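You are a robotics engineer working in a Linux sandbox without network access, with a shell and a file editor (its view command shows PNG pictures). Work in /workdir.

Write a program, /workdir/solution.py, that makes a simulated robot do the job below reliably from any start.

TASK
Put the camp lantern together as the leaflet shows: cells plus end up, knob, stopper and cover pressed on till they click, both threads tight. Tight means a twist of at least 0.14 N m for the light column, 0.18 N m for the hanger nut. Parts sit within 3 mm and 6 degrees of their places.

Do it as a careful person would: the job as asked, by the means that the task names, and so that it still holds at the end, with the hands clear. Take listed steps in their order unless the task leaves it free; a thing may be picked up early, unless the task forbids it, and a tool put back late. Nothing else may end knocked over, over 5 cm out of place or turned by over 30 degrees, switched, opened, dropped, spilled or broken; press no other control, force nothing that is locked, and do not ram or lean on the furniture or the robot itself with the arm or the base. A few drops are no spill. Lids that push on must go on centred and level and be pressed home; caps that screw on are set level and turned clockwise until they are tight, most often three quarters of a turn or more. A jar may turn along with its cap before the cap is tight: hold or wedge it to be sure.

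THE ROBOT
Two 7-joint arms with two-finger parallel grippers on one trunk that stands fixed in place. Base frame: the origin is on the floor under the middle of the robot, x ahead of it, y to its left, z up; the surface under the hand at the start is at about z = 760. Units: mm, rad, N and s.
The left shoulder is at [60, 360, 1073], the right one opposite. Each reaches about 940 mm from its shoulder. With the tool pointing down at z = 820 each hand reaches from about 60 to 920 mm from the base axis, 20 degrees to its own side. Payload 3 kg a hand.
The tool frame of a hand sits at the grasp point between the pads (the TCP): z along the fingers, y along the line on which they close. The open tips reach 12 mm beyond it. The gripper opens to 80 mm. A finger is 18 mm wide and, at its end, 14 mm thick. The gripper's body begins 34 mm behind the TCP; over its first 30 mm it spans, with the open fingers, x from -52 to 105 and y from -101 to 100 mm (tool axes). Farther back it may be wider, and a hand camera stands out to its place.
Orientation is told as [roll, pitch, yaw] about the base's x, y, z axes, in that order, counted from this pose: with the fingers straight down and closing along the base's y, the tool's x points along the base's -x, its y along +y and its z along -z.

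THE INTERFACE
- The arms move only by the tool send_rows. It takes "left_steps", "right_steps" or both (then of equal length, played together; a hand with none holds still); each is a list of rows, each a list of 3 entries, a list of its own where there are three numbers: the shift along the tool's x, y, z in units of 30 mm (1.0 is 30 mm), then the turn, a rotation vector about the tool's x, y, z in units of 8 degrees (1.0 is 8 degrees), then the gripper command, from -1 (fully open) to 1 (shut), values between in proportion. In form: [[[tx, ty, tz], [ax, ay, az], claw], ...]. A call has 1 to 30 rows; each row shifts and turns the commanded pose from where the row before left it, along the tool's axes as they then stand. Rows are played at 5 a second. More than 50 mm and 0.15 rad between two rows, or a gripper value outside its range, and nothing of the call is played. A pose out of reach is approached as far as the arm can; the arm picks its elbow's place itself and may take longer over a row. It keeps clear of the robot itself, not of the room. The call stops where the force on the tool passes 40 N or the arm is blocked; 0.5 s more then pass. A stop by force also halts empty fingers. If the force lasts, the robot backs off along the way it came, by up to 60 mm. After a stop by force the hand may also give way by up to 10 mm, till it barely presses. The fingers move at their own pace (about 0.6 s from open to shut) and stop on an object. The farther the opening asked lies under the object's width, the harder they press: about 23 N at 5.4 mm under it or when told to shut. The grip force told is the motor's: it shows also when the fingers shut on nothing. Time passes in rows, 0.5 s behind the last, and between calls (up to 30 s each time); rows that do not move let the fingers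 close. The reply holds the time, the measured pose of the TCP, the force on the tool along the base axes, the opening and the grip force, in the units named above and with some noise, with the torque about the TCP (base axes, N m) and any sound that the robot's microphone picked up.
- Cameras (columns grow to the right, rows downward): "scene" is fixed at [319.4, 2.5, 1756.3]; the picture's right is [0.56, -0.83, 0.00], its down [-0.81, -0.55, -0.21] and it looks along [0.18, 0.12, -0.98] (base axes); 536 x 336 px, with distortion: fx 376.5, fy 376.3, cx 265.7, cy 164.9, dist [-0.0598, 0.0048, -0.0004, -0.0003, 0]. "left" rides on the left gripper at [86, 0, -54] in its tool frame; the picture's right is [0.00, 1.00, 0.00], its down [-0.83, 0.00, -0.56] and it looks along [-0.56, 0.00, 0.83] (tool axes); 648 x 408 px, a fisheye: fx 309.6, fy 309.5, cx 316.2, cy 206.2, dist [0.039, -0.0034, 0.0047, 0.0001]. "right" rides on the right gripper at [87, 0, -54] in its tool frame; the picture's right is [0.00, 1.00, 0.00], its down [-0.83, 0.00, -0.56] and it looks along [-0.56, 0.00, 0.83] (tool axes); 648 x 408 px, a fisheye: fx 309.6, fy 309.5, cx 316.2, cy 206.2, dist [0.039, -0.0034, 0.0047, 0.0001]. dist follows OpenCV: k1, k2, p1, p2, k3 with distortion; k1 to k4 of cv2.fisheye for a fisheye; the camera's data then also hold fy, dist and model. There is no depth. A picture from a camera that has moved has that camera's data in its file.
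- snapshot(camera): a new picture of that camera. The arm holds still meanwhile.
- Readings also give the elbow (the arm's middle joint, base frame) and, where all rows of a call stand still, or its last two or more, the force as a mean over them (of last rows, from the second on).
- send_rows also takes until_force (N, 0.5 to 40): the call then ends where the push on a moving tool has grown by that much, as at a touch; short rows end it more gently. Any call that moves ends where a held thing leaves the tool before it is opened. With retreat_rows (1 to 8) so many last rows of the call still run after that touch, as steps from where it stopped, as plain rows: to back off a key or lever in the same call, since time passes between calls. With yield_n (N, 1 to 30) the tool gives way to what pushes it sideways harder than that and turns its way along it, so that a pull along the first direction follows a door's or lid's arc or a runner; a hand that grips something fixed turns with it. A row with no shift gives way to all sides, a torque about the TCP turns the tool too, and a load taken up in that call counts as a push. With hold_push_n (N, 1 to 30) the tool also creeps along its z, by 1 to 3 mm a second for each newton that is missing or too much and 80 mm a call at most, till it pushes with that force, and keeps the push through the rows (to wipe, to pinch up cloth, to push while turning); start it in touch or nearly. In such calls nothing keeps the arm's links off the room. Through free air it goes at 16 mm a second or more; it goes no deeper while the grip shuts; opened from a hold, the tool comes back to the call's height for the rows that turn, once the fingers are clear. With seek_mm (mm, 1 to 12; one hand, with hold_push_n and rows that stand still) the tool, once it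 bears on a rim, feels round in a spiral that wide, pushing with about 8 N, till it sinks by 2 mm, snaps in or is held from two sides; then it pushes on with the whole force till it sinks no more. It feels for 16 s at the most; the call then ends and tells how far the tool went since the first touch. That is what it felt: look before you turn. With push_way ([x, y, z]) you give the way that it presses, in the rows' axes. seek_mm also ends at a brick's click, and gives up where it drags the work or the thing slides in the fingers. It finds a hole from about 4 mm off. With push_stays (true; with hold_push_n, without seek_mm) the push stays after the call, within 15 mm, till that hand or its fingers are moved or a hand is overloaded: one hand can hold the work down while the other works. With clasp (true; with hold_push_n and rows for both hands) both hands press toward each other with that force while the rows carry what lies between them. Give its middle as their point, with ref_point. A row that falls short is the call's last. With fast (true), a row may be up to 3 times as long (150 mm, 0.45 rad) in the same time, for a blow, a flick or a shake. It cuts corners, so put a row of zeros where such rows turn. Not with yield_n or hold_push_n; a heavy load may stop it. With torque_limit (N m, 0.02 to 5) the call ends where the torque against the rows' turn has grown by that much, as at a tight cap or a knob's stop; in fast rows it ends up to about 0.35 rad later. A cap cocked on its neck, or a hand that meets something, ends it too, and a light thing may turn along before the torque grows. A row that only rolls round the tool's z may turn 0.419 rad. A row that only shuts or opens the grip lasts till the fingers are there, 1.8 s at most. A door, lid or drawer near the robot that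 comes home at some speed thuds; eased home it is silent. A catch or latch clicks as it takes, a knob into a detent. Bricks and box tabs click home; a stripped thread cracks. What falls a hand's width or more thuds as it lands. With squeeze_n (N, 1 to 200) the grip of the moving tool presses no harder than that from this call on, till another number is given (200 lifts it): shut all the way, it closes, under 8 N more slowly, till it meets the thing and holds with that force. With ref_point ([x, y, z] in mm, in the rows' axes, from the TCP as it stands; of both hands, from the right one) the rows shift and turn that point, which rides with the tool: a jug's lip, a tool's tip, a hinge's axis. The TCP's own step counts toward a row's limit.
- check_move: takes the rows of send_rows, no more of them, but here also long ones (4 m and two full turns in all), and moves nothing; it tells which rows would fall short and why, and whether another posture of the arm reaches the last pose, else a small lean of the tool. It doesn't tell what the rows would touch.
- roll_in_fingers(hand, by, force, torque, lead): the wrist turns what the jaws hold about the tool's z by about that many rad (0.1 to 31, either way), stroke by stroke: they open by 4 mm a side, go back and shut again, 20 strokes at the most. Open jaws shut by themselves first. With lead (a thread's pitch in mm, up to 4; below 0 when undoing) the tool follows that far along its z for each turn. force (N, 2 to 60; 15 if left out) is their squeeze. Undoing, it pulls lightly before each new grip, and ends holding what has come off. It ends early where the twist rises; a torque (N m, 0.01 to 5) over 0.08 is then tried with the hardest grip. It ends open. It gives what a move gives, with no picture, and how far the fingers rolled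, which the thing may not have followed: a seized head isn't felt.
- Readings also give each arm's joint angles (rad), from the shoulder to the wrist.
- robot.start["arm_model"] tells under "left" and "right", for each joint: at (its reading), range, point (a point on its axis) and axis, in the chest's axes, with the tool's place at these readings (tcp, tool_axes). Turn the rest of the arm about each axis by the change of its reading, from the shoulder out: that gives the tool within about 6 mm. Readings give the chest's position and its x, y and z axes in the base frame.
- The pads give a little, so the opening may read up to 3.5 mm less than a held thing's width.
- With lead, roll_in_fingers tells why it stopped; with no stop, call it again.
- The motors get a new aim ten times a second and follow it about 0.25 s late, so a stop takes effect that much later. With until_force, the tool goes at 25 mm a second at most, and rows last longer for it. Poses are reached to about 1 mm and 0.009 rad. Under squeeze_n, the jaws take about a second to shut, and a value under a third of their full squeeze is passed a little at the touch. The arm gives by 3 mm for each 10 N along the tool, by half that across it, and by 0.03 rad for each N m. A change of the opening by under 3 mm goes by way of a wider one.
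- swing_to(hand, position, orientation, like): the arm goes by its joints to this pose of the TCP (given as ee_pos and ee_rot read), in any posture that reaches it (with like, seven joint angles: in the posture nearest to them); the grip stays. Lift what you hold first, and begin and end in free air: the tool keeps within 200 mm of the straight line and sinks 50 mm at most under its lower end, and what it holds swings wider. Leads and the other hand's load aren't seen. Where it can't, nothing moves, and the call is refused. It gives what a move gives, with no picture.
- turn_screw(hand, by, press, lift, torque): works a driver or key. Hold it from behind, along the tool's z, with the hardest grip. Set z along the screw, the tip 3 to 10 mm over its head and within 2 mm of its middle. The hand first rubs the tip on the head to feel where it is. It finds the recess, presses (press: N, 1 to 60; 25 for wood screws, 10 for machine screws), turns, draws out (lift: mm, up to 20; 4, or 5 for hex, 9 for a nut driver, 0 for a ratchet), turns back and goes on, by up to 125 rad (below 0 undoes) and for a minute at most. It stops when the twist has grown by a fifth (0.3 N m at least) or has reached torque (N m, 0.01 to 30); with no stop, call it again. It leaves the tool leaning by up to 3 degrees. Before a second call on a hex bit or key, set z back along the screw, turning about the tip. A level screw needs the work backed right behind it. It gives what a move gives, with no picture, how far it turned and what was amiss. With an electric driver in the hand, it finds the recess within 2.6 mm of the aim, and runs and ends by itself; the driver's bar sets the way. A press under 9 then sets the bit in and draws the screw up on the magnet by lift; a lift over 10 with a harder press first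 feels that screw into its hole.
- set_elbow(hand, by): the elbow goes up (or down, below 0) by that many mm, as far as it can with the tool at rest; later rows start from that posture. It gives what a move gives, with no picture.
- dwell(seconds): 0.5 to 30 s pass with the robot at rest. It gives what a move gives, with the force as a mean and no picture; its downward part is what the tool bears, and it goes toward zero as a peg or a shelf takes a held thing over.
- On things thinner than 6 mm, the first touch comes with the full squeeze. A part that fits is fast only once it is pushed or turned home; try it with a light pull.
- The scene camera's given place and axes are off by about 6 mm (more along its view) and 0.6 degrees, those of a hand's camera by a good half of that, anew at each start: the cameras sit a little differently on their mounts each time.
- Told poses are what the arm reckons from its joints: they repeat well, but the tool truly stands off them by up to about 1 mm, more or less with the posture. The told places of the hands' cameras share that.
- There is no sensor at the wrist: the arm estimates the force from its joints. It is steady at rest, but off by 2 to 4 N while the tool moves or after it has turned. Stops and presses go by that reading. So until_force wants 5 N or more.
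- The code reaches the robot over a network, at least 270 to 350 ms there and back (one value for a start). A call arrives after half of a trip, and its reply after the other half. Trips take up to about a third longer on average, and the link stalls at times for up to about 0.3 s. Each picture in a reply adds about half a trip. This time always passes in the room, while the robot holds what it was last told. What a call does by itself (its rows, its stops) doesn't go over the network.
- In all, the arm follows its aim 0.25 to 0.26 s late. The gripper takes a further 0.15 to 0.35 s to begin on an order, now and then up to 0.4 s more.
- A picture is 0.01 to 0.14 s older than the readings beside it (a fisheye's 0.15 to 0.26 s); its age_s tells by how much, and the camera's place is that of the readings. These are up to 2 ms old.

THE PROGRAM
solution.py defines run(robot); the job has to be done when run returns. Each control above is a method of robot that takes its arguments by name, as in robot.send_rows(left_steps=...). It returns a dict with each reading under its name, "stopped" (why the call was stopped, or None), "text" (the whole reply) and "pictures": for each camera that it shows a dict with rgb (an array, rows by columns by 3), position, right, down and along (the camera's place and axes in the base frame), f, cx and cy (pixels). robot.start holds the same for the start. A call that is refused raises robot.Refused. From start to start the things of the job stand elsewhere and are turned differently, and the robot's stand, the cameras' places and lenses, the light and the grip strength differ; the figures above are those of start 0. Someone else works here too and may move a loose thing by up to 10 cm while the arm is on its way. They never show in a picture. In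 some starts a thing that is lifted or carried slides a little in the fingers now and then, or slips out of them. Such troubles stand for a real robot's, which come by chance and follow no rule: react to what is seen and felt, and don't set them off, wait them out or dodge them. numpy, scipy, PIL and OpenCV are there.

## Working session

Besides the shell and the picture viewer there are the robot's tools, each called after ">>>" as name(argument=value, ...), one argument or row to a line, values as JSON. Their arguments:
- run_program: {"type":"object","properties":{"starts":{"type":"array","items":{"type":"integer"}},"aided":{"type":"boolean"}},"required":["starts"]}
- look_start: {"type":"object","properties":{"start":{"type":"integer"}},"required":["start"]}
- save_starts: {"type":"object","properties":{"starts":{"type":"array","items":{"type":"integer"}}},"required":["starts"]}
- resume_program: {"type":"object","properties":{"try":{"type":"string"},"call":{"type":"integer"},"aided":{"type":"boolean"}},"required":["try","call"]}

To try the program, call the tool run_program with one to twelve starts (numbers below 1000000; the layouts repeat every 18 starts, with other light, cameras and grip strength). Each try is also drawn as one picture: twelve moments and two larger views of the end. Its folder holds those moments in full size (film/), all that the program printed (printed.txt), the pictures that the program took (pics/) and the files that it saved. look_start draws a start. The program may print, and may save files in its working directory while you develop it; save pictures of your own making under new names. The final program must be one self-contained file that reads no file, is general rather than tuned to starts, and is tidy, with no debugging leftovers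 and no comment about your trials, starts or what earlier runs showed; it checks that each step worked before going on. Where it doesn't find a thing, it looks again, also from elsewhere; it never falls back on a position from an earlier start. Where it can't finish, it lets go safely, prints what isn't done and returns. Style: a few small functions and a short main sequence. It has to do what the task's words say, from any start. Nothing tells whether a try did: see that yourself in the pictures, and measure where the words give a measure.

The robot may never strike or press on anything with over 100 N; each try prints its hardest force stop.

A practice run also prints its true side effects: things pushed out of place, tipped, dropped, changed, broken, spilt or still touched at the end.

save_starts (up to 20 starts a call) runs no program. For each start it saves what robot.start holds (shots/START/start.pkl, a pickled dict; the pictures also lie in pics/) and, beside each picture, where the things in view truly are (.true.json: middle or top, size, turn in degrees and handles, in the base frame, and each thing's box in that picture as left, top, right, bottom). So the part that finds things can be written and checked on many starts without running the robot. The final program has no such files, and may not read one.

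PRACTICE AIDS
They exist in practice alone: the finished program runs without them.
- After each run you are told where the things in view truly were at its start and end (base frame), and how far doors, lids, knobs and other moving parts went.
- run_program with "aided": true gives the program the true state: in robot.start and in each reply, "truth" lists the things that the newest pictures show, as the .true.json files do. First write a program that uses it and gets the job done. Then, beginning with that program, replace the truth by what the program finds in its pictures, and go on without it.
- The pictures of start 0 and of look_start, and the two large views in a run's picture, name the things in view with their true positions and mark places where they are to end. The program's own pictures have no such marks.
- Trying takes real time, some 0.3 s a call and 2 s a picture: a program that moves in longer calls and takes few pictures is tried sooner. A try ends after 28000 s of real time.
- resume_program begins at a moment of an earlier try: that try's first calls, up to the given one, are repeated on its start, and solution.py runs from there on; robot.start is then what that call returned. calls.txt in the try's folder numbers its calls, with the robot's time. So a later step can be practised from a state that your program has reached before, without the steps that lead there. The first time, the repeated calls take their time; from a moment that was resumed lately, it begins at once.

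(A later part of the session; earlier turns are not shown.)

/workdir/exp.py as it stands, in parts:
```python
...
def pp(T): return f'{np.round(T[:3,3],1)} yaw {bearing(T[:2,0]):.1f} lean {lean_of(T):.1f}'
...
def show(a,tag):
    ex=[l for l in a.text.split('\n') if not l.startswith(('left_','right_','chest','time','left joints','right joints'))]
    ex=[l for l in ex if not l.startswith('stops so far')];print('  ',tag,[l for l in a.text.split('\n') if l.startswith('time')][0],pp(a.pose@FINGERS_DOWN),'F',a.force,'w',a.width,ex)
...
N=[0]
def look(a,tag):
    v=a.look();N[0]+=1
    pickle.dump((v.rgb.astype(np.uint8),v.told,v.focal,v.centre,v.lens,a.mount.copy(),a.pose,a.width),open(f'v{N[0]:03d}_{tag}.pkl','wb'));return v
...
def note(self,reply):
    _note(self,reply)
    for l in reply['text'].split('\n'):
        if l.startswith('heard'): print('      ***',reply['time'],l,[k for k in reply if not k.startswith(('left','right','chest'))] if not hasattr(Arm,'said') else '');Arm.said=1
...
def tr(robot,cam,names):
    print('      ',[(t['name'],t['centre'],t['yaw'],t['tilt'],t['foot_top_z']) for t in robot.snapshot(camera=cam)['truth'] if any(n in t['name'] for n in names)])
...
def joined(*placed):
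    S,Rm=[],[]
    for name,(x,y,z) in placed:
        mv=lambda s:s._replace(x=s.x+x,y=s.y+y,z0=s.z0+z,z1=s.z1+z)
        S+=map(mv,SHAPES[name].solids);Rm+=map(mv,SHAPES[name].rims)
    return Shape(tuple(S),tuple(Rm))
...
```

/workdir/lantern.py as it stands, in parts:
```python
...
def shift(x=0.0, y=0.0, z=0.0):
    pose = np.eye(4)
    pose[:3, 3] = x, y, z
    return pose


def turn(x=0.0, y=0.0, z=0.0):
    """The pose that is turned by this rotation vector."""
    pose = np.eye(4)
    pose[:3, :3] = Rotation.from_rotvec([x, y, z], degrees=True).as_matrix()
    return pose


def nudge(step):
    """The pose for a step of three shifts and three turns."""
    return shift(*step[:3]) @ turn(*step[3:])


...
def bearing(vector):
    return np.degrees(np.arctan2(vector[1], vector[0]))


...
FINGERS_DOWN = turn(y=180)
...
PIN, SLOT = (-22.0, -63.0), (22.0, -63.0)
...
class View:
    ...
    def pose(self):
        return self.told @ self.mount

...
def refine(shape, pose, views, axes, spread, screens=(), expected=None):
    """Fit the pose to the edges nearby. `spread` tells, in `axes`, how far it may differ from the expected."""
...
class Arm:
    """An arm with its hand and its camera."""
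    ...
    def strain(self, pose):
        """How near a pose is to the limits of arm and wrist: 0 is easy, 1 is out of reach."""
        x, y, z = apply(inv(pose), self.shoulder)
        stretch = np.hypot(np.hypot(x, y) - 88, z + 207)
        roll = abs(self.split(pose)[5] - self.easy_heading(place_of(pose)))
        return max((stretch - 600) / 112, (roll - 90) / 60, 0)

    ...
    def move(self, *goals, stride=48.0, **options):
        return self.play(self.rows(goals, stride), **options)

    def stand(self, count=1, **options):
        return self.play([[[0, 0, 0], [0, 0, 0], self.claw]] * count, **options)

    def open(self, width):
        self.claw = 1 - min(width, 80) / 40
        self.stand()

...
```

```bash
cd /workdir && cat runs/016*/printed.txt | sed -e "s/\[[0-9., ]*\], \([-0-9.]*\), 0, \[[0-9., ]*\]/\1/g" | cut -c1-230
```

```text
shut -19.1 [0.16, -0.11, -0.15] [-0.6, -1.7, -0.8] 45.0 18.9 None        [('lantern base', 118.0), ('light column', 160.0)]
0 -19.1 [0.17, -0.09, -0.14] [-0.5, -1.7, -0.7] 44.8 18.9 None        [('lantern base', 118.0), ('light column', 160.0)]
0 -19.1 [0.2, -0.05, -0.13] [-0.4, -1.6, -0.6] 44.8 18.9 None        [('lantern base', 118.0), ('light column', 160.0)]
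-3 -16.5 [0.13, 0.04, -0.2] [0.5, -1.3, -0.8] 45.1 18.9 None        [('lantern base', 118.0), ('light column', 163.0)]
-3 -13.5 [0.05, -0.1, -0.05] [0.4, -1.0, -0.4] 45.1 18.9 None        [('lantern base', 118.0), ('light column', 166.0)]
-3 -10.4 [0.02, 0.0, -0.18] [0.6, -1.4, -0.7] 45.2 18.9 None        [('lantern base', 118.0), ('light column', 169.0)]
-3 -7.4 [0.16, 0.3, -0.11] [0.9, -1.6, -0.8] 45.6 18.9 None        [('lantern base', 118.0), ('light column', 172.0)]
-3 -4.5 [0.19, 0.03, -0.16] [-0.5, -1.6, -0.1] 45.2 18.9 None        [('lantern base', 118.0), ('light column', 175.0)]
-3 -1.2 [-0.01, 0.05, 0.03] [-0.2, -0.9, 0.0] 45.1 18.9 None        [('lantern base', 118.0), ('light column', 178.0)]
-3 1.9 [-0.07, 0.17, 0.09] [0.2, -0.1, -0.5] 44.7 18.9 None        [('lantern base', 118.0), ('light column', -179.0)]
3 -1.1 [0.22, -0.1, -0.1] [0.5, -1.5, -0.4] 45.0 18.9 None        [('lantern base', 118.0), ('light column', 178.0)]
3 -4.0 [0.03, 0.09, 0.09] [-0.1, -0.9, -0.9] 44.6 18.9 None        [('lantern base', 118.0), ('light column', 175.0)]
3 -7.1 [0.22, -0.13, 0.03] [-0.2, -1.0, 0.1] 44.6 18.9 None        [('lantern base', 118.0), ('light column', 172.0)]
3 -10.0 [-0.08, -0.1, 0.03] [0.6, -1.4, -0.3] 45.3 18.9 None        [('lantern base', 118.0), ('light column', 169.0)]
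3 -12.8 [0.07, -0.06, 0.16] [0.1, -1.3, -0.4] 45.1 18.9 None        [('lantern base', 118.0), ('light column', 166.0)]
3 -15.9 [0.26, 0.2, 0.18] [0.3, -1.7, 0.2] 45.1 18.9 None        [('lantern base', 118.0), ('light column', 163.0)]
3 -18.7 [0.07, -0.01, 0.15] [0.5, -1.8, 0.2] 45.0 18.9 None        [('lantern base', 118.0), ('light column', 161.0)]
3 -21.8 [0.14, 0.09, 0.15] [0.6, -0.9, 0.4] 44.9 18.9 None        [('lantern base', 118.0), ('light column', 157.0)]
3 -24.9 [0.12, 0.05, 0.01] [0.7, -0.8, 0.1] 45.4 18.9 None        [('lantern base', 118.0), ('light column', 154.0)]
3 -27.6 [0.16, 0.18, 0.23] [0.5, -1.3, -0.3] 44.6 18.9 None        [('lantern base', 118.0), ('light column', 152.0)]
3 -30.9 [0.16, -0.08, 0.21] [-0.1, 0.0, -0.4] 44.9 18.9 None        [('lantern base', 117.0), ('light column', 152.0)]
3 -33.8 [0.3, -0.08, -0.03] [0.5, -1.3, -0.7] 45.0 18.9 None        [('lantern base', 117.0), ('light column', 152.0)]
3 -36.6 [0.23, -0.12, 0.23] [0.1, -0.9, -0.6] 45.4 18.9 None        [('lantern base', 117.0), ('light column', 152.0)]
3 -39.6 [-0.01, -0.08, 0.18] [-0.2, -1.0, -0.8] 45.2 18.9 None        [('lantern base', 117.0), ('light column', 152.0)]
3 -42.3 [0.0, -0.04, 0.32] [-0.2, -1.6, -1.1] 45.3 18.9 None        [('lantern base', 117.0), ('light column', 151.0)]
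3 -45.6 [0.13, -0.12, 0.05] [0.1, -1.4, -0.5] 45.0 18.9 None        [('lantern base', 115.0), ('light column', 150.0)]
5 -50.7 [0.12, 0.01, 0.32] [1.0, -0.7, 1.3] 45.4 18.9 None        [('lantern base', 112.0), ('light column', 146.0)]
5 -55.5 [0.2, -0.05, 0.22] [0.4, 0.0, 1.0] 45.0 18.9 None        [('lantern base', 109.0), ('light column', 144.0)]
5 -60.7 [0.24, -0.11, 0.08] [0.6, -0.9, 3.5] 45.1 18.9 None        [('lantern base', 107.0), ('light column', 142.0)]
5 -65.7 [0.12, 0.16, 0.19] [2.3, 0.0, 0.1] 45.5 18.9 None        [('lantern base', 107.0), ('light column', 142.0)]
-2 -64.3 [0.21, 0.13, -0.24] [0.1, -1.0, 1.7] 45.0 18.9 None        [('lantern base', 107.0), ('light column', 143.0)]
-2 -62.5 [0.2, 0.3, -0.17] [-0.2, -1.5, 1.1] 45.3 18.9 None        [('lantern base', 107.0), ('light column', 145.0)]
```

```bash
cd /workdir
cat > solution.py <<'E'
import sys; sys.path.insert(0,'/workdir')
from exp import *
def run(robot):
    a=Arm(robot,'left');a.mount[:]=nudge([1.88,-1.18,-0.36,0.07,0.09,-0.06]);a.claw=1-31/40
    a.move(a.pose@turn(z=-150))
    a.claw=1
    def tq(tag,r): print(tag,round(bearing((a.pose@FINGERS_DOWN)[:2,0]),1),r['left_ft_torque'],r['left_ft_force'],r['left_finger_force'],r['left_width'],(r['stopped'] or '')[:70],end=' ');tr(robot,'left',('base','column'))
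    r=robot.send_rows(left_steps=[[[0,0,0],[0,0,0],1]]);a.note(r);tq('shut',r)
    for lim in (.15,.2,.25,.3,.4,.5):
        r=robot.send_rows(left_steps=[[[0,0,0],[0,0,-10/8],1]]*3);a.note(r);tq('back',r)
        r=robot.send_rows(left_steps=[[[0,0,0],[0,0,3/8],1]]*18,torque_limit=lim);a.note(r);tq(lim,r)
    r=robot.send_rows(left_steps=[[[0,0,0],[0,0,0],1]],squeeze_n=200);a.note(r);tq('shut',r)
    for lim in (.3,.4,.5,.7):
        r=robot.send_rows(left_steps=[[[0,0,0],[0,0,-10/8],1]]*3);a.note(r);tq('back',r)
        r=robot.send_rows(left_steps=[[[0,0,0],[0,0,3/8],1]]*15,torque_limit=lim);a.note(r);tq(lim,r)
    a.open(32);a.move(shift(z=70)@a.pose,stride=25)
    L=shift(677.3,50.3,766.3)@turn(z=[t['yaw'] for t in robot.snapshot(camera='left')['truth'] if 'base' in t['name']][0])
    placed=[('base',(0,0,0)),('knob',(*PIN,22)),('stopper',(*SLOT,14.7)),('cover',(0,0,30))]
    G=lambda:L@shift(*SLOT,35)@turn(z=-90)@turn(y=22)@FINGERS_DOWN
    print(a.strain(G()))
    a.move(G()@shift(z=-160));v=look(a,'x');L=refine(joined(*placed),L,[v],L,[3,3,.3,.1,.1,3]).pose;print(pp(L))
    a.move(G()@shift(z=-30));a.move(G(),stride=5,until_force=10);show(a,'at stopper');a.claw=1;a.stand(squeeze_n=23)
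    for k in range(5): a.move(shift(z=2)@a.pose);show(a,'pull')
    tr(robot,'left',('base','stopper'))
E
```

```text
(no output)
```

>>> resume_program(
  try="015_start1",
  call=171,
  aided=true,
)

```text
start 1: the program ran to its end; ended at 415 s after 59 calls; force stops 0; side effects: lantern stopper is still touched; lantern column is still touched; picture: runs/017_start1/film.png
truly, at the start (base frame, mm): lantern base middle [691.0, 59.0, 785.0], turned 117.0 degrees; purple cell middle [692.0, 347.0, 799.0], turned -90.0 degrees; purple cell middle [692.0, 309.0, 799.0], turned -90.0 degrees; purple cell middle [692.0, 271.0, 799.0], turned -90.0 degrees; purple cell middle [760.0, 161.0, 793.0], turned -78.0 degrees; frosted globe middle [603.0, 209.0, 803.0], turned -120.0 degrees; guard rod middle [692.0, -33.0, 808.0], turned -90.0 degrees; guard rod middle [692.0, -71.0, 808.0], turned -90.0 degrees; guard rod middle [692.0, -109.0, 808.0], turned -90.0 degrees; guard rod middle [692.0, -147.0, 808.0], turned -90.0 degrees; lantern roof middle [543.0, 89.0, 778.0], turned -69.0 degrees; dimmer knob middle [538.0, -201.0, 774.0], turned -105.0 degrees; port stopper middle [458.0, -37.0, 776.0], turned 62.0 degrees; battery cover middle [578.0, 377.0, 802.0], turned 42.0 degrees; light column middle [405.0, 119.0, 807.0], turned 42.0 degrees; hanger nut middle [452.0, 65.0, 783.0], turned 12.0 degrees
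truly, at the end (base frame, mm): lantern base middle [693.0, 54.0, 785.0], turned 105.0 degrees; frosted globe middle [603.0, 209.0, 803.0], turned -120.0 degrees; guard rod middle [692.0, -33.0, 808.0], turned -92.0 degrees; guard rod middle [692.0, -71.0, 808.0], turned -90.0 degrees; guard rod middle [692.0, -109.0, 808.0], turned -90.0 degrees; guard rod middle [692.0, -147.0, 808.0], turned -90.0 degrees; lantern roof middle [543.0, 89.0, 778.0], turned -69.0 degrees; battery cover middle [677.0, 50.0, 832.0], turned 15.0 degrees; light column middle [677.0, 50.0, 907.0], turned 140.0 degrees; hanger nut middle [452.0, 65.0, 783.0], turned 12.0 degrees; pocket pry bar middle [791.0, 100.0, 764.0], turned -92.0 degrees; pry bar cover plate middle [791.0, 112.0, 768.0], turned -92.0 degrees; beige kit board middle [582.0, 100.0, 771.0], turned -90.0 degrees; lantern leaflet middle [915.0, 100.0, 893.0], turned -90.0 degrees; wristwatch middle [1060.0, -40.0, 765.0], turned -93.0 degrees; cross screwdriver middle [754.0, -285.0, 771.0], turned 3.0 degrees
 56.0, 785.0], 111.0, 0, [766.0, 804.0]), ('light column', [677.0, 50.0, 907.0], 146.0, 0, [860.0, 954.0])]
back 37.2 [-0.24, -0.07, -0.11] [-0.8, 0.8, 0.1] 45.0 18.9         [('lantern base', [692.0, 56.0, 785.0], 111.0, 0, [766.0, 804.0]), ('light column', [677.0, 50.0, 907.0], 175.0, 0, [860.0, 954.0])]
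0.3 17.3 [0.4, -0.16, 0.04] [0.0, -1.1, 0.0] 45.7 18.9 stopped in row 8 (left hand): the torque grew by the amount asked; the        [('lantern base', [692.0, 56.0, 785.0], 111.0, 0, [766.0, 804.0]), ('light column', [677.0, 51.0, 907.0], 155.0, 0, [860.0, 954.0])]
back 47.4 [0.21, -0.11, -0.02] [-0.8, -0.3, -0.7] 45.3 18.9         [('lantern base', [692.0, 56.0, 785.0], 111.0, 0, [766.0, 804.0]), ('light column', [677.0, 50.0, 907.0], -174.0, 0, [860.0, 954.0])]
0.4 2.8 [0.0, 0.23, 0.29] [2.0, 0.1, 0.7] 45.3 18.9         [('lantern base', [692.0, 56.0, 785.0], 111.0, 0, [766.0, 804.0]), ('light column', [677.0, 50.0, 907.0], 146.0, 0, [860.0, 954.0])]
back 32.5 [0.23, -0.04, -0.1] [-0.5, -0.7, 0.6] 44.8 18.9         [('lantern base', [692.0, 56.0, 785.0], 111.0, 0, [766.0, 804.0]), ('light column', [677.0, 50.0, 907.0], 175.0, 0, [860.0, 954.0])]
0.5 -12.4 [0.15, 0.05, 0.46] [1.3, -0.1, 0.7] 45.3 18.9         [('lantern base', [693.0, 56.0, 785.0], 107.0, 0, [766.0, 804.0]), ('light column', [677.0, 51.0, 907.0], 141.0, 0, [860.0, 954.0])]
back 17.6 [-0.29, 0.19, 0.02] [1.2, 0.6, 0.2] 44.9 18.9         [('lantern base', [693.0, 56.0, 785.0], 107.0, 0, [766.0, 804.0]), ('light column', [677.0, 51.0, 907.0], 171.0, 0, [860.0, 954.0])]
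0.7 -27.3 [0.26, -0.16, 0.18] [-0.4, -0.4, 1.0] 45.2 18.9         [('lantern base', [693.0, 55.0, 785.0], 106.0, 0, [766.0, 804.0]), ('light column', [677.0, 51.0, 907.0], 140.0, 0, [860.0, 954.0])]
0.9562947459463415
[677.8  49.6 766.7] yaw 105.5 lean 0.0
   at stopper time: 407.3 [734.   88.6 803.8] yaw 15.5 lean 21.9 F [2.3 2.4 3. ] w 31.8 []
      *** 409.1 heard: pop ['stopped', 'text', 'time', 'heard', 'truth', 'pictures']
   pull time: 410.1 [733.5  88.3 803.9] yaw 15.3 lean 21.8 F [3.4 2.2 0.7] w 19.6 []
   pull time: 411.1 [733.4  88.1 805.9] yaw 15.3 lean 21.8 F [1.9 1.4 0. ] w 19.6 []
   pull time: 412.1 [733.8  88.4 807.3] yaw 15.3 lean 21.8 F [ 1.2  2.  -0.1] w 19.6 []
   pull time: 413.1 [733.9  88.2 810. ] yaw 15.3 lean 21.8 F [ 1.3  1.2 -0.3] w 19.6 []
   pull time: 414.1 [733.9  88.3 811.9] yaw 15.3 lean 21.8 F [0.3 0.6 0. ] w 19.6 []
       [('lantern base', [693.0, 55.0, 785.0], 105.0, 0, [766.0, 804.0])]
```

```bash
cd /workdir && cat runs/017*/printed.txt | sed -e "s/\[[0-9., ]*\], \([-0-9.]*\), 0, \[[0-9., ]*\]/\1/g" | cut -c1-230
```

```text
shut 40.9 [-0.02, 0.14, -0.04] [-0.1, -1.2, -1.2] 44.8 18.9         [('lantern base', 118.0), ('light column', 160.0)]
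back 71.0 [-0.2, 0.09, 0.09] [-0.8, -0.4, -0.8] 44.7 18.9         [('lantern base', 118.0), ('light column', -170.0)]
0.15 51.2 [-0.06, 0.03, -0.09] [0.0, -0.3, -0.6] 45.1 18.9 stopped in row 8 (left hand): the torque grew by the amount asked; the        [('lantern base', 118.0), ('light column', 170.0)]
back 81.4 [-0.03, 0.1, -0.03] [-0.5, -0.2, -1.9] 45.2 18.9         [('lantern base', 118.0), ('light column', -160.0)]
0.2 35.0 [0.25, -0.18, -0.18] [-0.6, -0.5, 2.4] 45.1 18.9 stopped in row 17 (left hand): the torque grew by the amount asked; th        [('lantern base', 118.0), ('light column', 155.0)]
back 65.3 [-0.07, -0.01, 0.06] [0.1, 0.1, 2.1] 44.7 18.9         [('lantern base', 118.0), ('light column', -174.0)]
0.25 25.9 [0.3, -0.29, -0.14] [0.2, -1.3, 0.5] 45.6 18.9 stopped in row 14 (left hand): the torque grew by the amount asked; th        [('lantern base', 117.0), ('light column', 152.0)]
back 55.9 [0.22, -0.32, -0.25] [-1.4, 0.3, -0.4] 44.7 18.9         [('lantern base', 117.0), ('light column', -178.0)]
0.3 41.5 [0.0, 0.31, 0.11] [1.5, -1.1, 0.6] 45.5 18.9 stopped in row 6 (left hand): the torque grew by the amount asked; the        [('lantern base', 117.0), ('light column', 168.0)]
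back 71.4 [-0.11, 0.41, 0.05] [1.1, -0.5, 0.1] 45.0 18.9         [('lantern base', 117.0), ('light column', -162.0)]
0.4 31.3 [0.06, -0.46, 0.01] [-0.6, 0.8, 0.8] 45.3 18.9 stopped in row 14 (left hand): the torque grew by the amount asked; th        [('lantern base', 117.0), ('light column', 158.0)]
back 61.3 [0.03, -0.17, 0.24] [0.8, 1.0, 0.7] 45.0 18.9         [('lantern base', 117.0), ('light column', -172.0)]
0.5 7.7 [0.04, -0.18, 0.12] [0.7, 0.6, 1.2] 45.1 18.9         [('lantern base', 111.0), ('light column', 146.0)]
shut 7.6 [0.1, -0.23, 0.07] [-1.0, 0.1, 0.9] 45.3 18.9         [('lantern base', 111.0), ('light column', 146.0)]
back 37.2 [-0.24, -0.07, -0.11] [-0.8, 0.8, 0.1] 45.0 18.9         [('lantern base', 111.0), ('light column', 175.0)]
0.3 17.3 [0.4, -0.16, 0.04] [0.0, -1.1, 0.0] 45.7 18.9 stopped in row 8 (left hand): the torque grew by the amount asked; the        [('lantern base', 111.0), ('light column', 155.0)]
back 47.4 [0.21, -0.11, -0.02] [-0.8, -0.3, -0.7] 45.3 18.9         [('lantern base', 111.0), ('light column', -174.0)]
0.4 2.8 [0.0, 0.23, 0.29] [2.0, 0.1, 0.7] 45.3 18.9         [('lantern base', 111.0), ('light column', 146.0)]
back 32.5 [0.23, -0.04, -0.1] [-0.5, -0.7, 0.6] 44.8 18.9         [('lantern base', 111.0), ('light column', 175.0)]
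0.5 -12.4 [0.15, 0.05, 0.46] [1.3, -0.1, 0.7] 45.3 18.9         [('lantern base', 107.0), ('light column', 141.0)]
back 17.6 [-0.29, 0.19, 0.02] [1.2, 0.6, 0.2] 44.9 18.9         [('lantern base', 107.0), ('light column', 171.0)]
0.7 -27.3 [0.26, -0.16, 0.18] [-0.4, -0.4, 1.0] 45.2 18.9         [('lantern base', 106.0), ('light column', 140.0)]
0.9562947459463415
[677.8  49.6 766.7] yaw 105.5 lean 0.0
   at stopper time: 407.3 [734.   88.6 803.8] yaw 15.5 lean 21.9 F [2.3 2.4 3. ] w 31.8 []
      *** 409.1 heard: pop ['stopped', 'text', 'time', 'heard', 'truth', 'pictures']
   pull time: 410.1 [733.5  88.3 803.9] yaw 15.3 lean 21.8 F [3.4 2.2 0.7] w 19.6 []
   pull time: 411.1 [733.4  88.1 805.9] yaw 15.3 lean 21.8 F [1.9 1.4 0. ] w 19.6 []
   pull time: 412.1 [733.8  88.4 807.3] yaw 15.3 lean 21.8 F [ 1.2  2.  -0.1] w 19.6 []
   pull time: 413.1 [733.9  88.2 810. ] yaw 15.3 lean 21.8 F [ 1.3  1.2 -0.3] w 19.6 []
   pull time: 414.1 [733.9  88.3 811.9] yaw 15.3 lean 21.8 F [0.3 0.6 0. ] w 19.6 []
       [('lantern base', 105.0)]
```

```bash
cd /workdir && cat > solution.py <<'E'
import sys; sys.path.insert(0,'/workdir')
from exp import *
def run(robot):
    a=Arm(robot,'left');a.mount[:]=nudge([1.88,-1.18,-0.36,0.07,0.09,-0.06]);a.claw=1-31/40
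    home=a.pose@turn(z=-110)@shift(z=-2)
    def tq(tag,r): print(tag,round(bearing((a.pose@FINGERS_DOWN)[:2,0]),1),a.pose[2,3],r['left_ft_torque'],r['left_ft_force'],r['left_finger_force'],r['left_width'],(r['stopped'] or '')[:70],end=' ');tr(robot,'left',('base','column'))
    def go(rows,tag=None,**k):
        r=robot.send_rows(left_steps=rows,**k);a.note(r)
        if tag: tq(tag,r)
    still=lambda c,n=1:[[[0,0,0],[0,0,0],c]]*n
    a.move(home)
    go(still(1),squeeze_n=200);go([[[0,0,0],[0,0,-20/8],1]]*3,'back')
    for N in (2,4,7,11,16,23):
        a.open(30);a.move(home);go(still(1,6),squeeze_n=N);go([[[0,0,0],[0,0,10/8],1]]*(10 if N<5 else 5),f'N={N}')
    for N in (7,16):
        a.open(30);a.move(home@shift(z=-3));go(still(1,6),f'axial {N}',squeeze_n=N)
        for k in range(7):
            go([[[0,0,(2 if N==7 else 3)/30],[0,0,0],1]]);print('   ',a.pose[2,3],a.force)
    a.open(30);a.move(home);go(still(1,6),'full',squeeze_n=200)
    go(still(1,8),hold_push_n=15);go([[[0,0,0],[0,0,5/8],1]]*10,'pressed turn',hold_push_n=15)
    a.open(30);a.move(home);go(still(1,6),'full')
    for k in range(8):
        go([[[0,0,-2.5/30],[0,0,0],1]]);print('   ',a.pose[2,3],a.force)
    go(still(1,3),'lifted')
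E
```

```text
(no output)
```

>>> resume_program(
  try="015_start1",
  call=171,
  aided=true,
)

```text
start 1: the program ran to its end; ended at 446 s after 77 calls; force stops 0; side effects: lantern column is still touched; picture: runs/018_start1/film.png
truly, at the start (base frame, mm): lantern base middle [691.0, 59.0, 785.0], turned 117.0 degrees; purple cell middle [692.0, 347.0, 799.0], turned -90.0 degrees; purple cell middle [692.0, 309.0, 799.0], turned -90.0 degrees; purple cell middle [692.0, 271.0, 799.0], turned -90.0 degrees; purple cell middle [760.0, 161.0, 793.0], turned -78.0 degrees; frosted globe middle [603.0, 209.0, 803.0], turned -120.0 degrees; guard rod middle [692.0, -33.0, 808.0], turned -90.0 degrees; guard rod middle [692.0, -71.0, 808.0], turned -90.0 degrees; guard rod middle [692.0, -109.0, 808.0], turned -90.0 degrees; guard rod middle [692.0, -147.0, 808.0], turned -90.0 degrees; lantern roof middle [543.0, 89.0, 778.0], turned -69.0 degrees; dimmer knob middle [538.0, -201.0, 774.0], turned -105.0 degrees; port stopper middle [458.0, -37.0, 776.0], turned 62.0 degrees; battery cover middle [578.0, 377.0, 802.0], turned 42.0 degrees; light column middle [405.0, 119.0, 807.0], turned 42.0 degrees; hanger nut middle [452.0, 65.0, 783.0], turned 12.0 degrees
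truly, at the end (base frame, mm): lantern base middle [692.0, 57.0, 785.0], turned 117.0 degrees; frosted globe middle [603.0, 209.0, 803.0], turned -120.0 degrees; guard rod middle [692.0, -33.0, 808.0], turned -92.0 degrees; guard rod middle [692.0, -72.0, 808.0], turned -90.0 degrees; guard rod middle [692.0, -110.0, 808.0], turned -90.0 degrees; guard rod middle [692.0, -148.0, 808.0], turned -90.0 degrees; lantern roof middle [543.0, 89.0, 778.0], turned -69.0 degrees; battery cover middle [677.0, 51.0, 848.0], turned 26.0 degrees; light column middle [677.0, 50.0, 924.0], turned 152.0 degrees; hanger nut middle [452.0, 65.0, 783.0], turned 12.0 degrees; beige kit board middle [582.0, 100.0, 771.0], turned -90.0 degrees; pocket pry bar middle [791.0, 100.0, 764.0], turned -92.0 degrees; pry bar cover plate middle [791.0, 112.0, 768.0], turned -92.0 degrees; lantern leaflet middle [915.0, 100.0, 893.0], turned -90.0 degrees; cross screwdriver middle [754.0, -285.0, 771.0], turned 3.0 degrees; flat screwdriver middle [759.0, -335.0, 771.0], turned -2.0 degrees
677.0, 50.0, 907.0], 163.0, 0, [860.0, 954.0])]
N=11 -49.4 927.6 [0.16, -0.1, -0.13] [0.8, -0.2, 0.8] 12.2 19.2         [('lantern base', [691.0, 58.0, 785.0], 118.0, 0, [766.0, 804.0]), ('light column', [677.0, 49.0, 908.0], 162.0, 1, [860.0, 955.0])]
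N=16 -48.8 927.0 [0.1, -0.14, 0.09] [0.2, 0.3, 1.6] 13.0 19.2         [('lantern base', [691.0, 58.0, 785.0], 117.0, 0, [766.0, 804.0]), ('light column', [677.0, 50.0, 907.0], 160.0, 0, [860.0, 954.0])]
N=23 -48.7 927.2 [0.1, -0.08, -0.02] [-0.7, -0.9, 0.9] 21.7 19.2         [('lantern base', [691.0, 57.0, 785.0], 117.0, 0, [766.0, 804.0]), ('light column', [677.0, 50.0, 907.0], 151.0, 0, [860.0, 954.0])]
axial 7 0.8 930.0 [-0.24, 0.04, -0.04] [0.1, 0.1, -0.4] 9.7 19.2         [('lantern base', [691.0, 57.0, 785.0], 117.0, 0, [766.0, 804.0]), ('light column', [677.0, 50.0, 907.0], 152.0, 0, [860.0, 954.0])]
    930.0 [-1.1  0.7  3.2]
    929.9 [-2.7  1.5  6.6]
    929.9 [-4.   2.4  9.7]
    928.3 [-2.6  2.2  8.5]
    927.2 [-0.8  2.5  9.6]
    926.8 [ 0.1  1.1 11.5]
    923.2 [ 0.9 -0.2  9.2]
axial 16 0.8 924.1 [-0.04, 0.02, -0.05] [0.4, -0.3, -1.7] 12.8 19.2         [('lantern base', [692.0, 57.0, 785.0], 117.0, 0, [766.0, 804.0]), ('light column', [677.0, 50.0, 907.0], 152.0, 0, [860.0, 954.0])]
    924.1 [-1.1  0.8  3.5]
    924.1 [-3.4  1.9  9.3]
    923.7 [-5.3  2.6 13.5]
    922.0 [-2.6 -0.2 14.6]
    920.9 [-5.5  0.9 18.9]
    920.9 [-5.2  2.  23.4]
    920.9 [-7.   3.1 28.8]
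full 0.7 920.9 [0.16, -0.11, 0.02] [-1.2, -0.1, 17.0] 44.7 18.9         [('lantern base', [692.0, 57.0, 785.0], 117.0, 0, [766.0, 804.0]), ('light column', [678.0, 50.0, 907.0], 152.0, 0, [860.0, 954.0])]
pressed turn -48.2 920.9 [0.33, -0.23, 0.3] [0.6, 0.8, 14.9] 45.1 19.2         [('lantern base', [692.0, 57.0, 785.0], 117.0, 0, [766.0, 804.0]), ('light column', [678.0, 50.0, 907.0], 151.0, 0, [860.0, 954.0])]
full -0.1 921.1 [-0.09, 0.12, -0.05] [0.1, 0.4, 4.2] 45.4 18.9         [('lantern base', [692.0, 57.0, 785.0], 117.0, 0, [766.0, 804.0]), ('light column', [678.0, 50.0, 907.0], 152.0, 0, [860.0, 954.0])]
    921.1 [ 1.9 -2.9  1. ]
    921.1 [ 2.1 -2.9 -2. ]
    924.5 [ 1.5 -1.8 -3.2]
    927.0 [ 2.1 -2.3 -3. ]
    929.3 [-0.6 -1.1 -3. ]
    931.7 [ 0.3 -0.8 -2.7]
    934.2 [ 0.5 -0.3 -3.2]
    937.2 [ 1.  -0.9 -2.9]
lifted -0.2 937.6 [-0.05, 0.17, -0.16] [0.4, -0.4, -2.4] 45.1 18.9         [('lantern base', [692.0, 57.0, 785.0], 117.0, 0, [766.0, 804.0]), ('light column', [677.0, 50.0, 924.0], 152.0, 0, [876.0, 971.0])]
```

```bash
cd /workdir && cat runs/018*/printed.txt | sed -e "s/\[[0-9., ]*\], \([-0-9.]*\), 0, \(\[[0-9., ]*\]\)/\1 \2/g" | cut -c1-230
```

```text
back 60.9 926.6 [-0.23, 0.22, -0.07] [-0.1, 0.4, -1.2] 44.8 18.9         [('lantern base', 118.0 [766.0, 804.0]), ('light column', -140.0 [861.0, 955.0])]
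N=2 -99.1 927.1 [0.29, -0.18, -0.07] [0.2, -0.7, 0.8] 3.5 19.9         [('lantern base', 118.0 [766.0, 804.0]), ('light column', 170.0 [860.0, 954.0])]
N=4 -99.2 927.5 [0.34, -0.03, 0.02] [2.3, -2.2, 1.1] 4.8 19.9         [('lantern base', 118.0 [766.0, 804.0]), ('light column', 169.0 [860.0, 954.0])]
N=7 -49.1 926.0 [0.32, -0.05, -0.15] [0.7, -1.1, 0.1] 8.0 19.6         [('lantern base', 118.0 [766.0, 804.0]), ('light column', 163.0 [860.0, 954.0])]
N=11 -49.4 927.6 [0.16, -0.1, -0.13] [0.8, -0.2, 0.8] 12.2 19.2         [('lantern base', 118.0 [766.0, 804.0]), ('light column', [677.0, 49.0, 908.0], 162.0, 1, [860.0, 955.0])]
N=16 -48.8 927.0 [0.1, -0.14, 0.09] [0.2, 0.3, 1.6] 13.0 19.2         [('lantern base', 117.0 [766.0, 804.0]), ('light column', 160.0 [860.0, 954.0])]
N=23 -48.7 927.2 [0.1, -0.08, -0.02] [-0.7, -0.9, 0.9] 21.7 19.2         [('lantern base', 117.0 [766.0, 804.0]), ('light column', 151.0 [860.0, 954.0])]
axial 7 0.8 930.0 [-0.24, 0.04, -0.04] [0.1, 0.1, -0.4] 9.7 19.2         [('lantern base', 117.0 [766.0, 804.0]), ('light column', 152.0 [860.0, 954.0])]
    930.0 [-1.1  0.7  3.2]
    929.9 [-2.7  1.5  6.6]
    929.9 [-4.   2.4  9.7]
    928.3 [-2.6  2.2  8.5]
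    927.2 [-0.8  2.5  9.6]
    926.8 [ 0.1  1.1 11.5]
    923.2 [ 0.9 -0.2  9.2]
axial 16 0.8 924.1 [-0.04, 0.02, -0.05] [0.4, -0.3, -1.7] 12.8 19.2         [('lantern base', 117.0 [766.0, 804.0]), ('light column', 152.0 [860.0, 954.0])]
    924.1 [-1.1  0.8  3.5]
    924.1 [-3.4  1.9  9.3]
    923.7 [-5.3  2.6 13.5]
    922.0 [-2.6 -0.2 14.6]
    920.9 [-5.5  0.9 18.9]
    920.9 [-5.2  2.  23.4]
    920.9 [-7.   3.1 28.8]
full 0.7 920.9 [0.16, -0.11, 0.02] [-1.2, -0.1, 17.0] 44.7 18.9         [('lantern base', 117.0 [766.0, 804.0]), ('light column', 152.0 [860.0, 954.0])]
pressed turn -48.2 920.9 [0.33, -0.23, 0.3] [0.6, 0.8, 14.9] 45.1 19.2         [('lantern base', 117.0 [766.0, 804.0]), ('light column', 151.0 [860.0, 954.0])]
full -0.1 921.1 [-0.09, 0.12, -0.05] [0.1, 0.4, 4.2] 45.4 18.9         [('lantern base', 117.0 [766.0, 804.0]), ('light column', 152.0 [860.0, 954.0])]
    921.1 [ 1.9 -2.9  1. ]
    921.1 [ 2.1 -2.9 -2. ]
    924.5 [ 1.5 -1.8 -3.2]
    927.0 [ 2.1 -2.3 -3. ]
    929.3 [-0.6 -1.1 -3. ]
    931.7 [ 0.3 -0.8 -2.7]
    934.2 [ 0.5 -0.3 -3.2]
    937.2 [ 1.  -0.9 -2.9]
lifted -0.2 937.6 [-0.05, 0.17, -0.16] [0.4, -0.4, -2.4] 45.1 18.9         [('lantern base', 117.0 [766.0, 804.0]), ('light column', 152.0 [876.0, 971.0])]
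```

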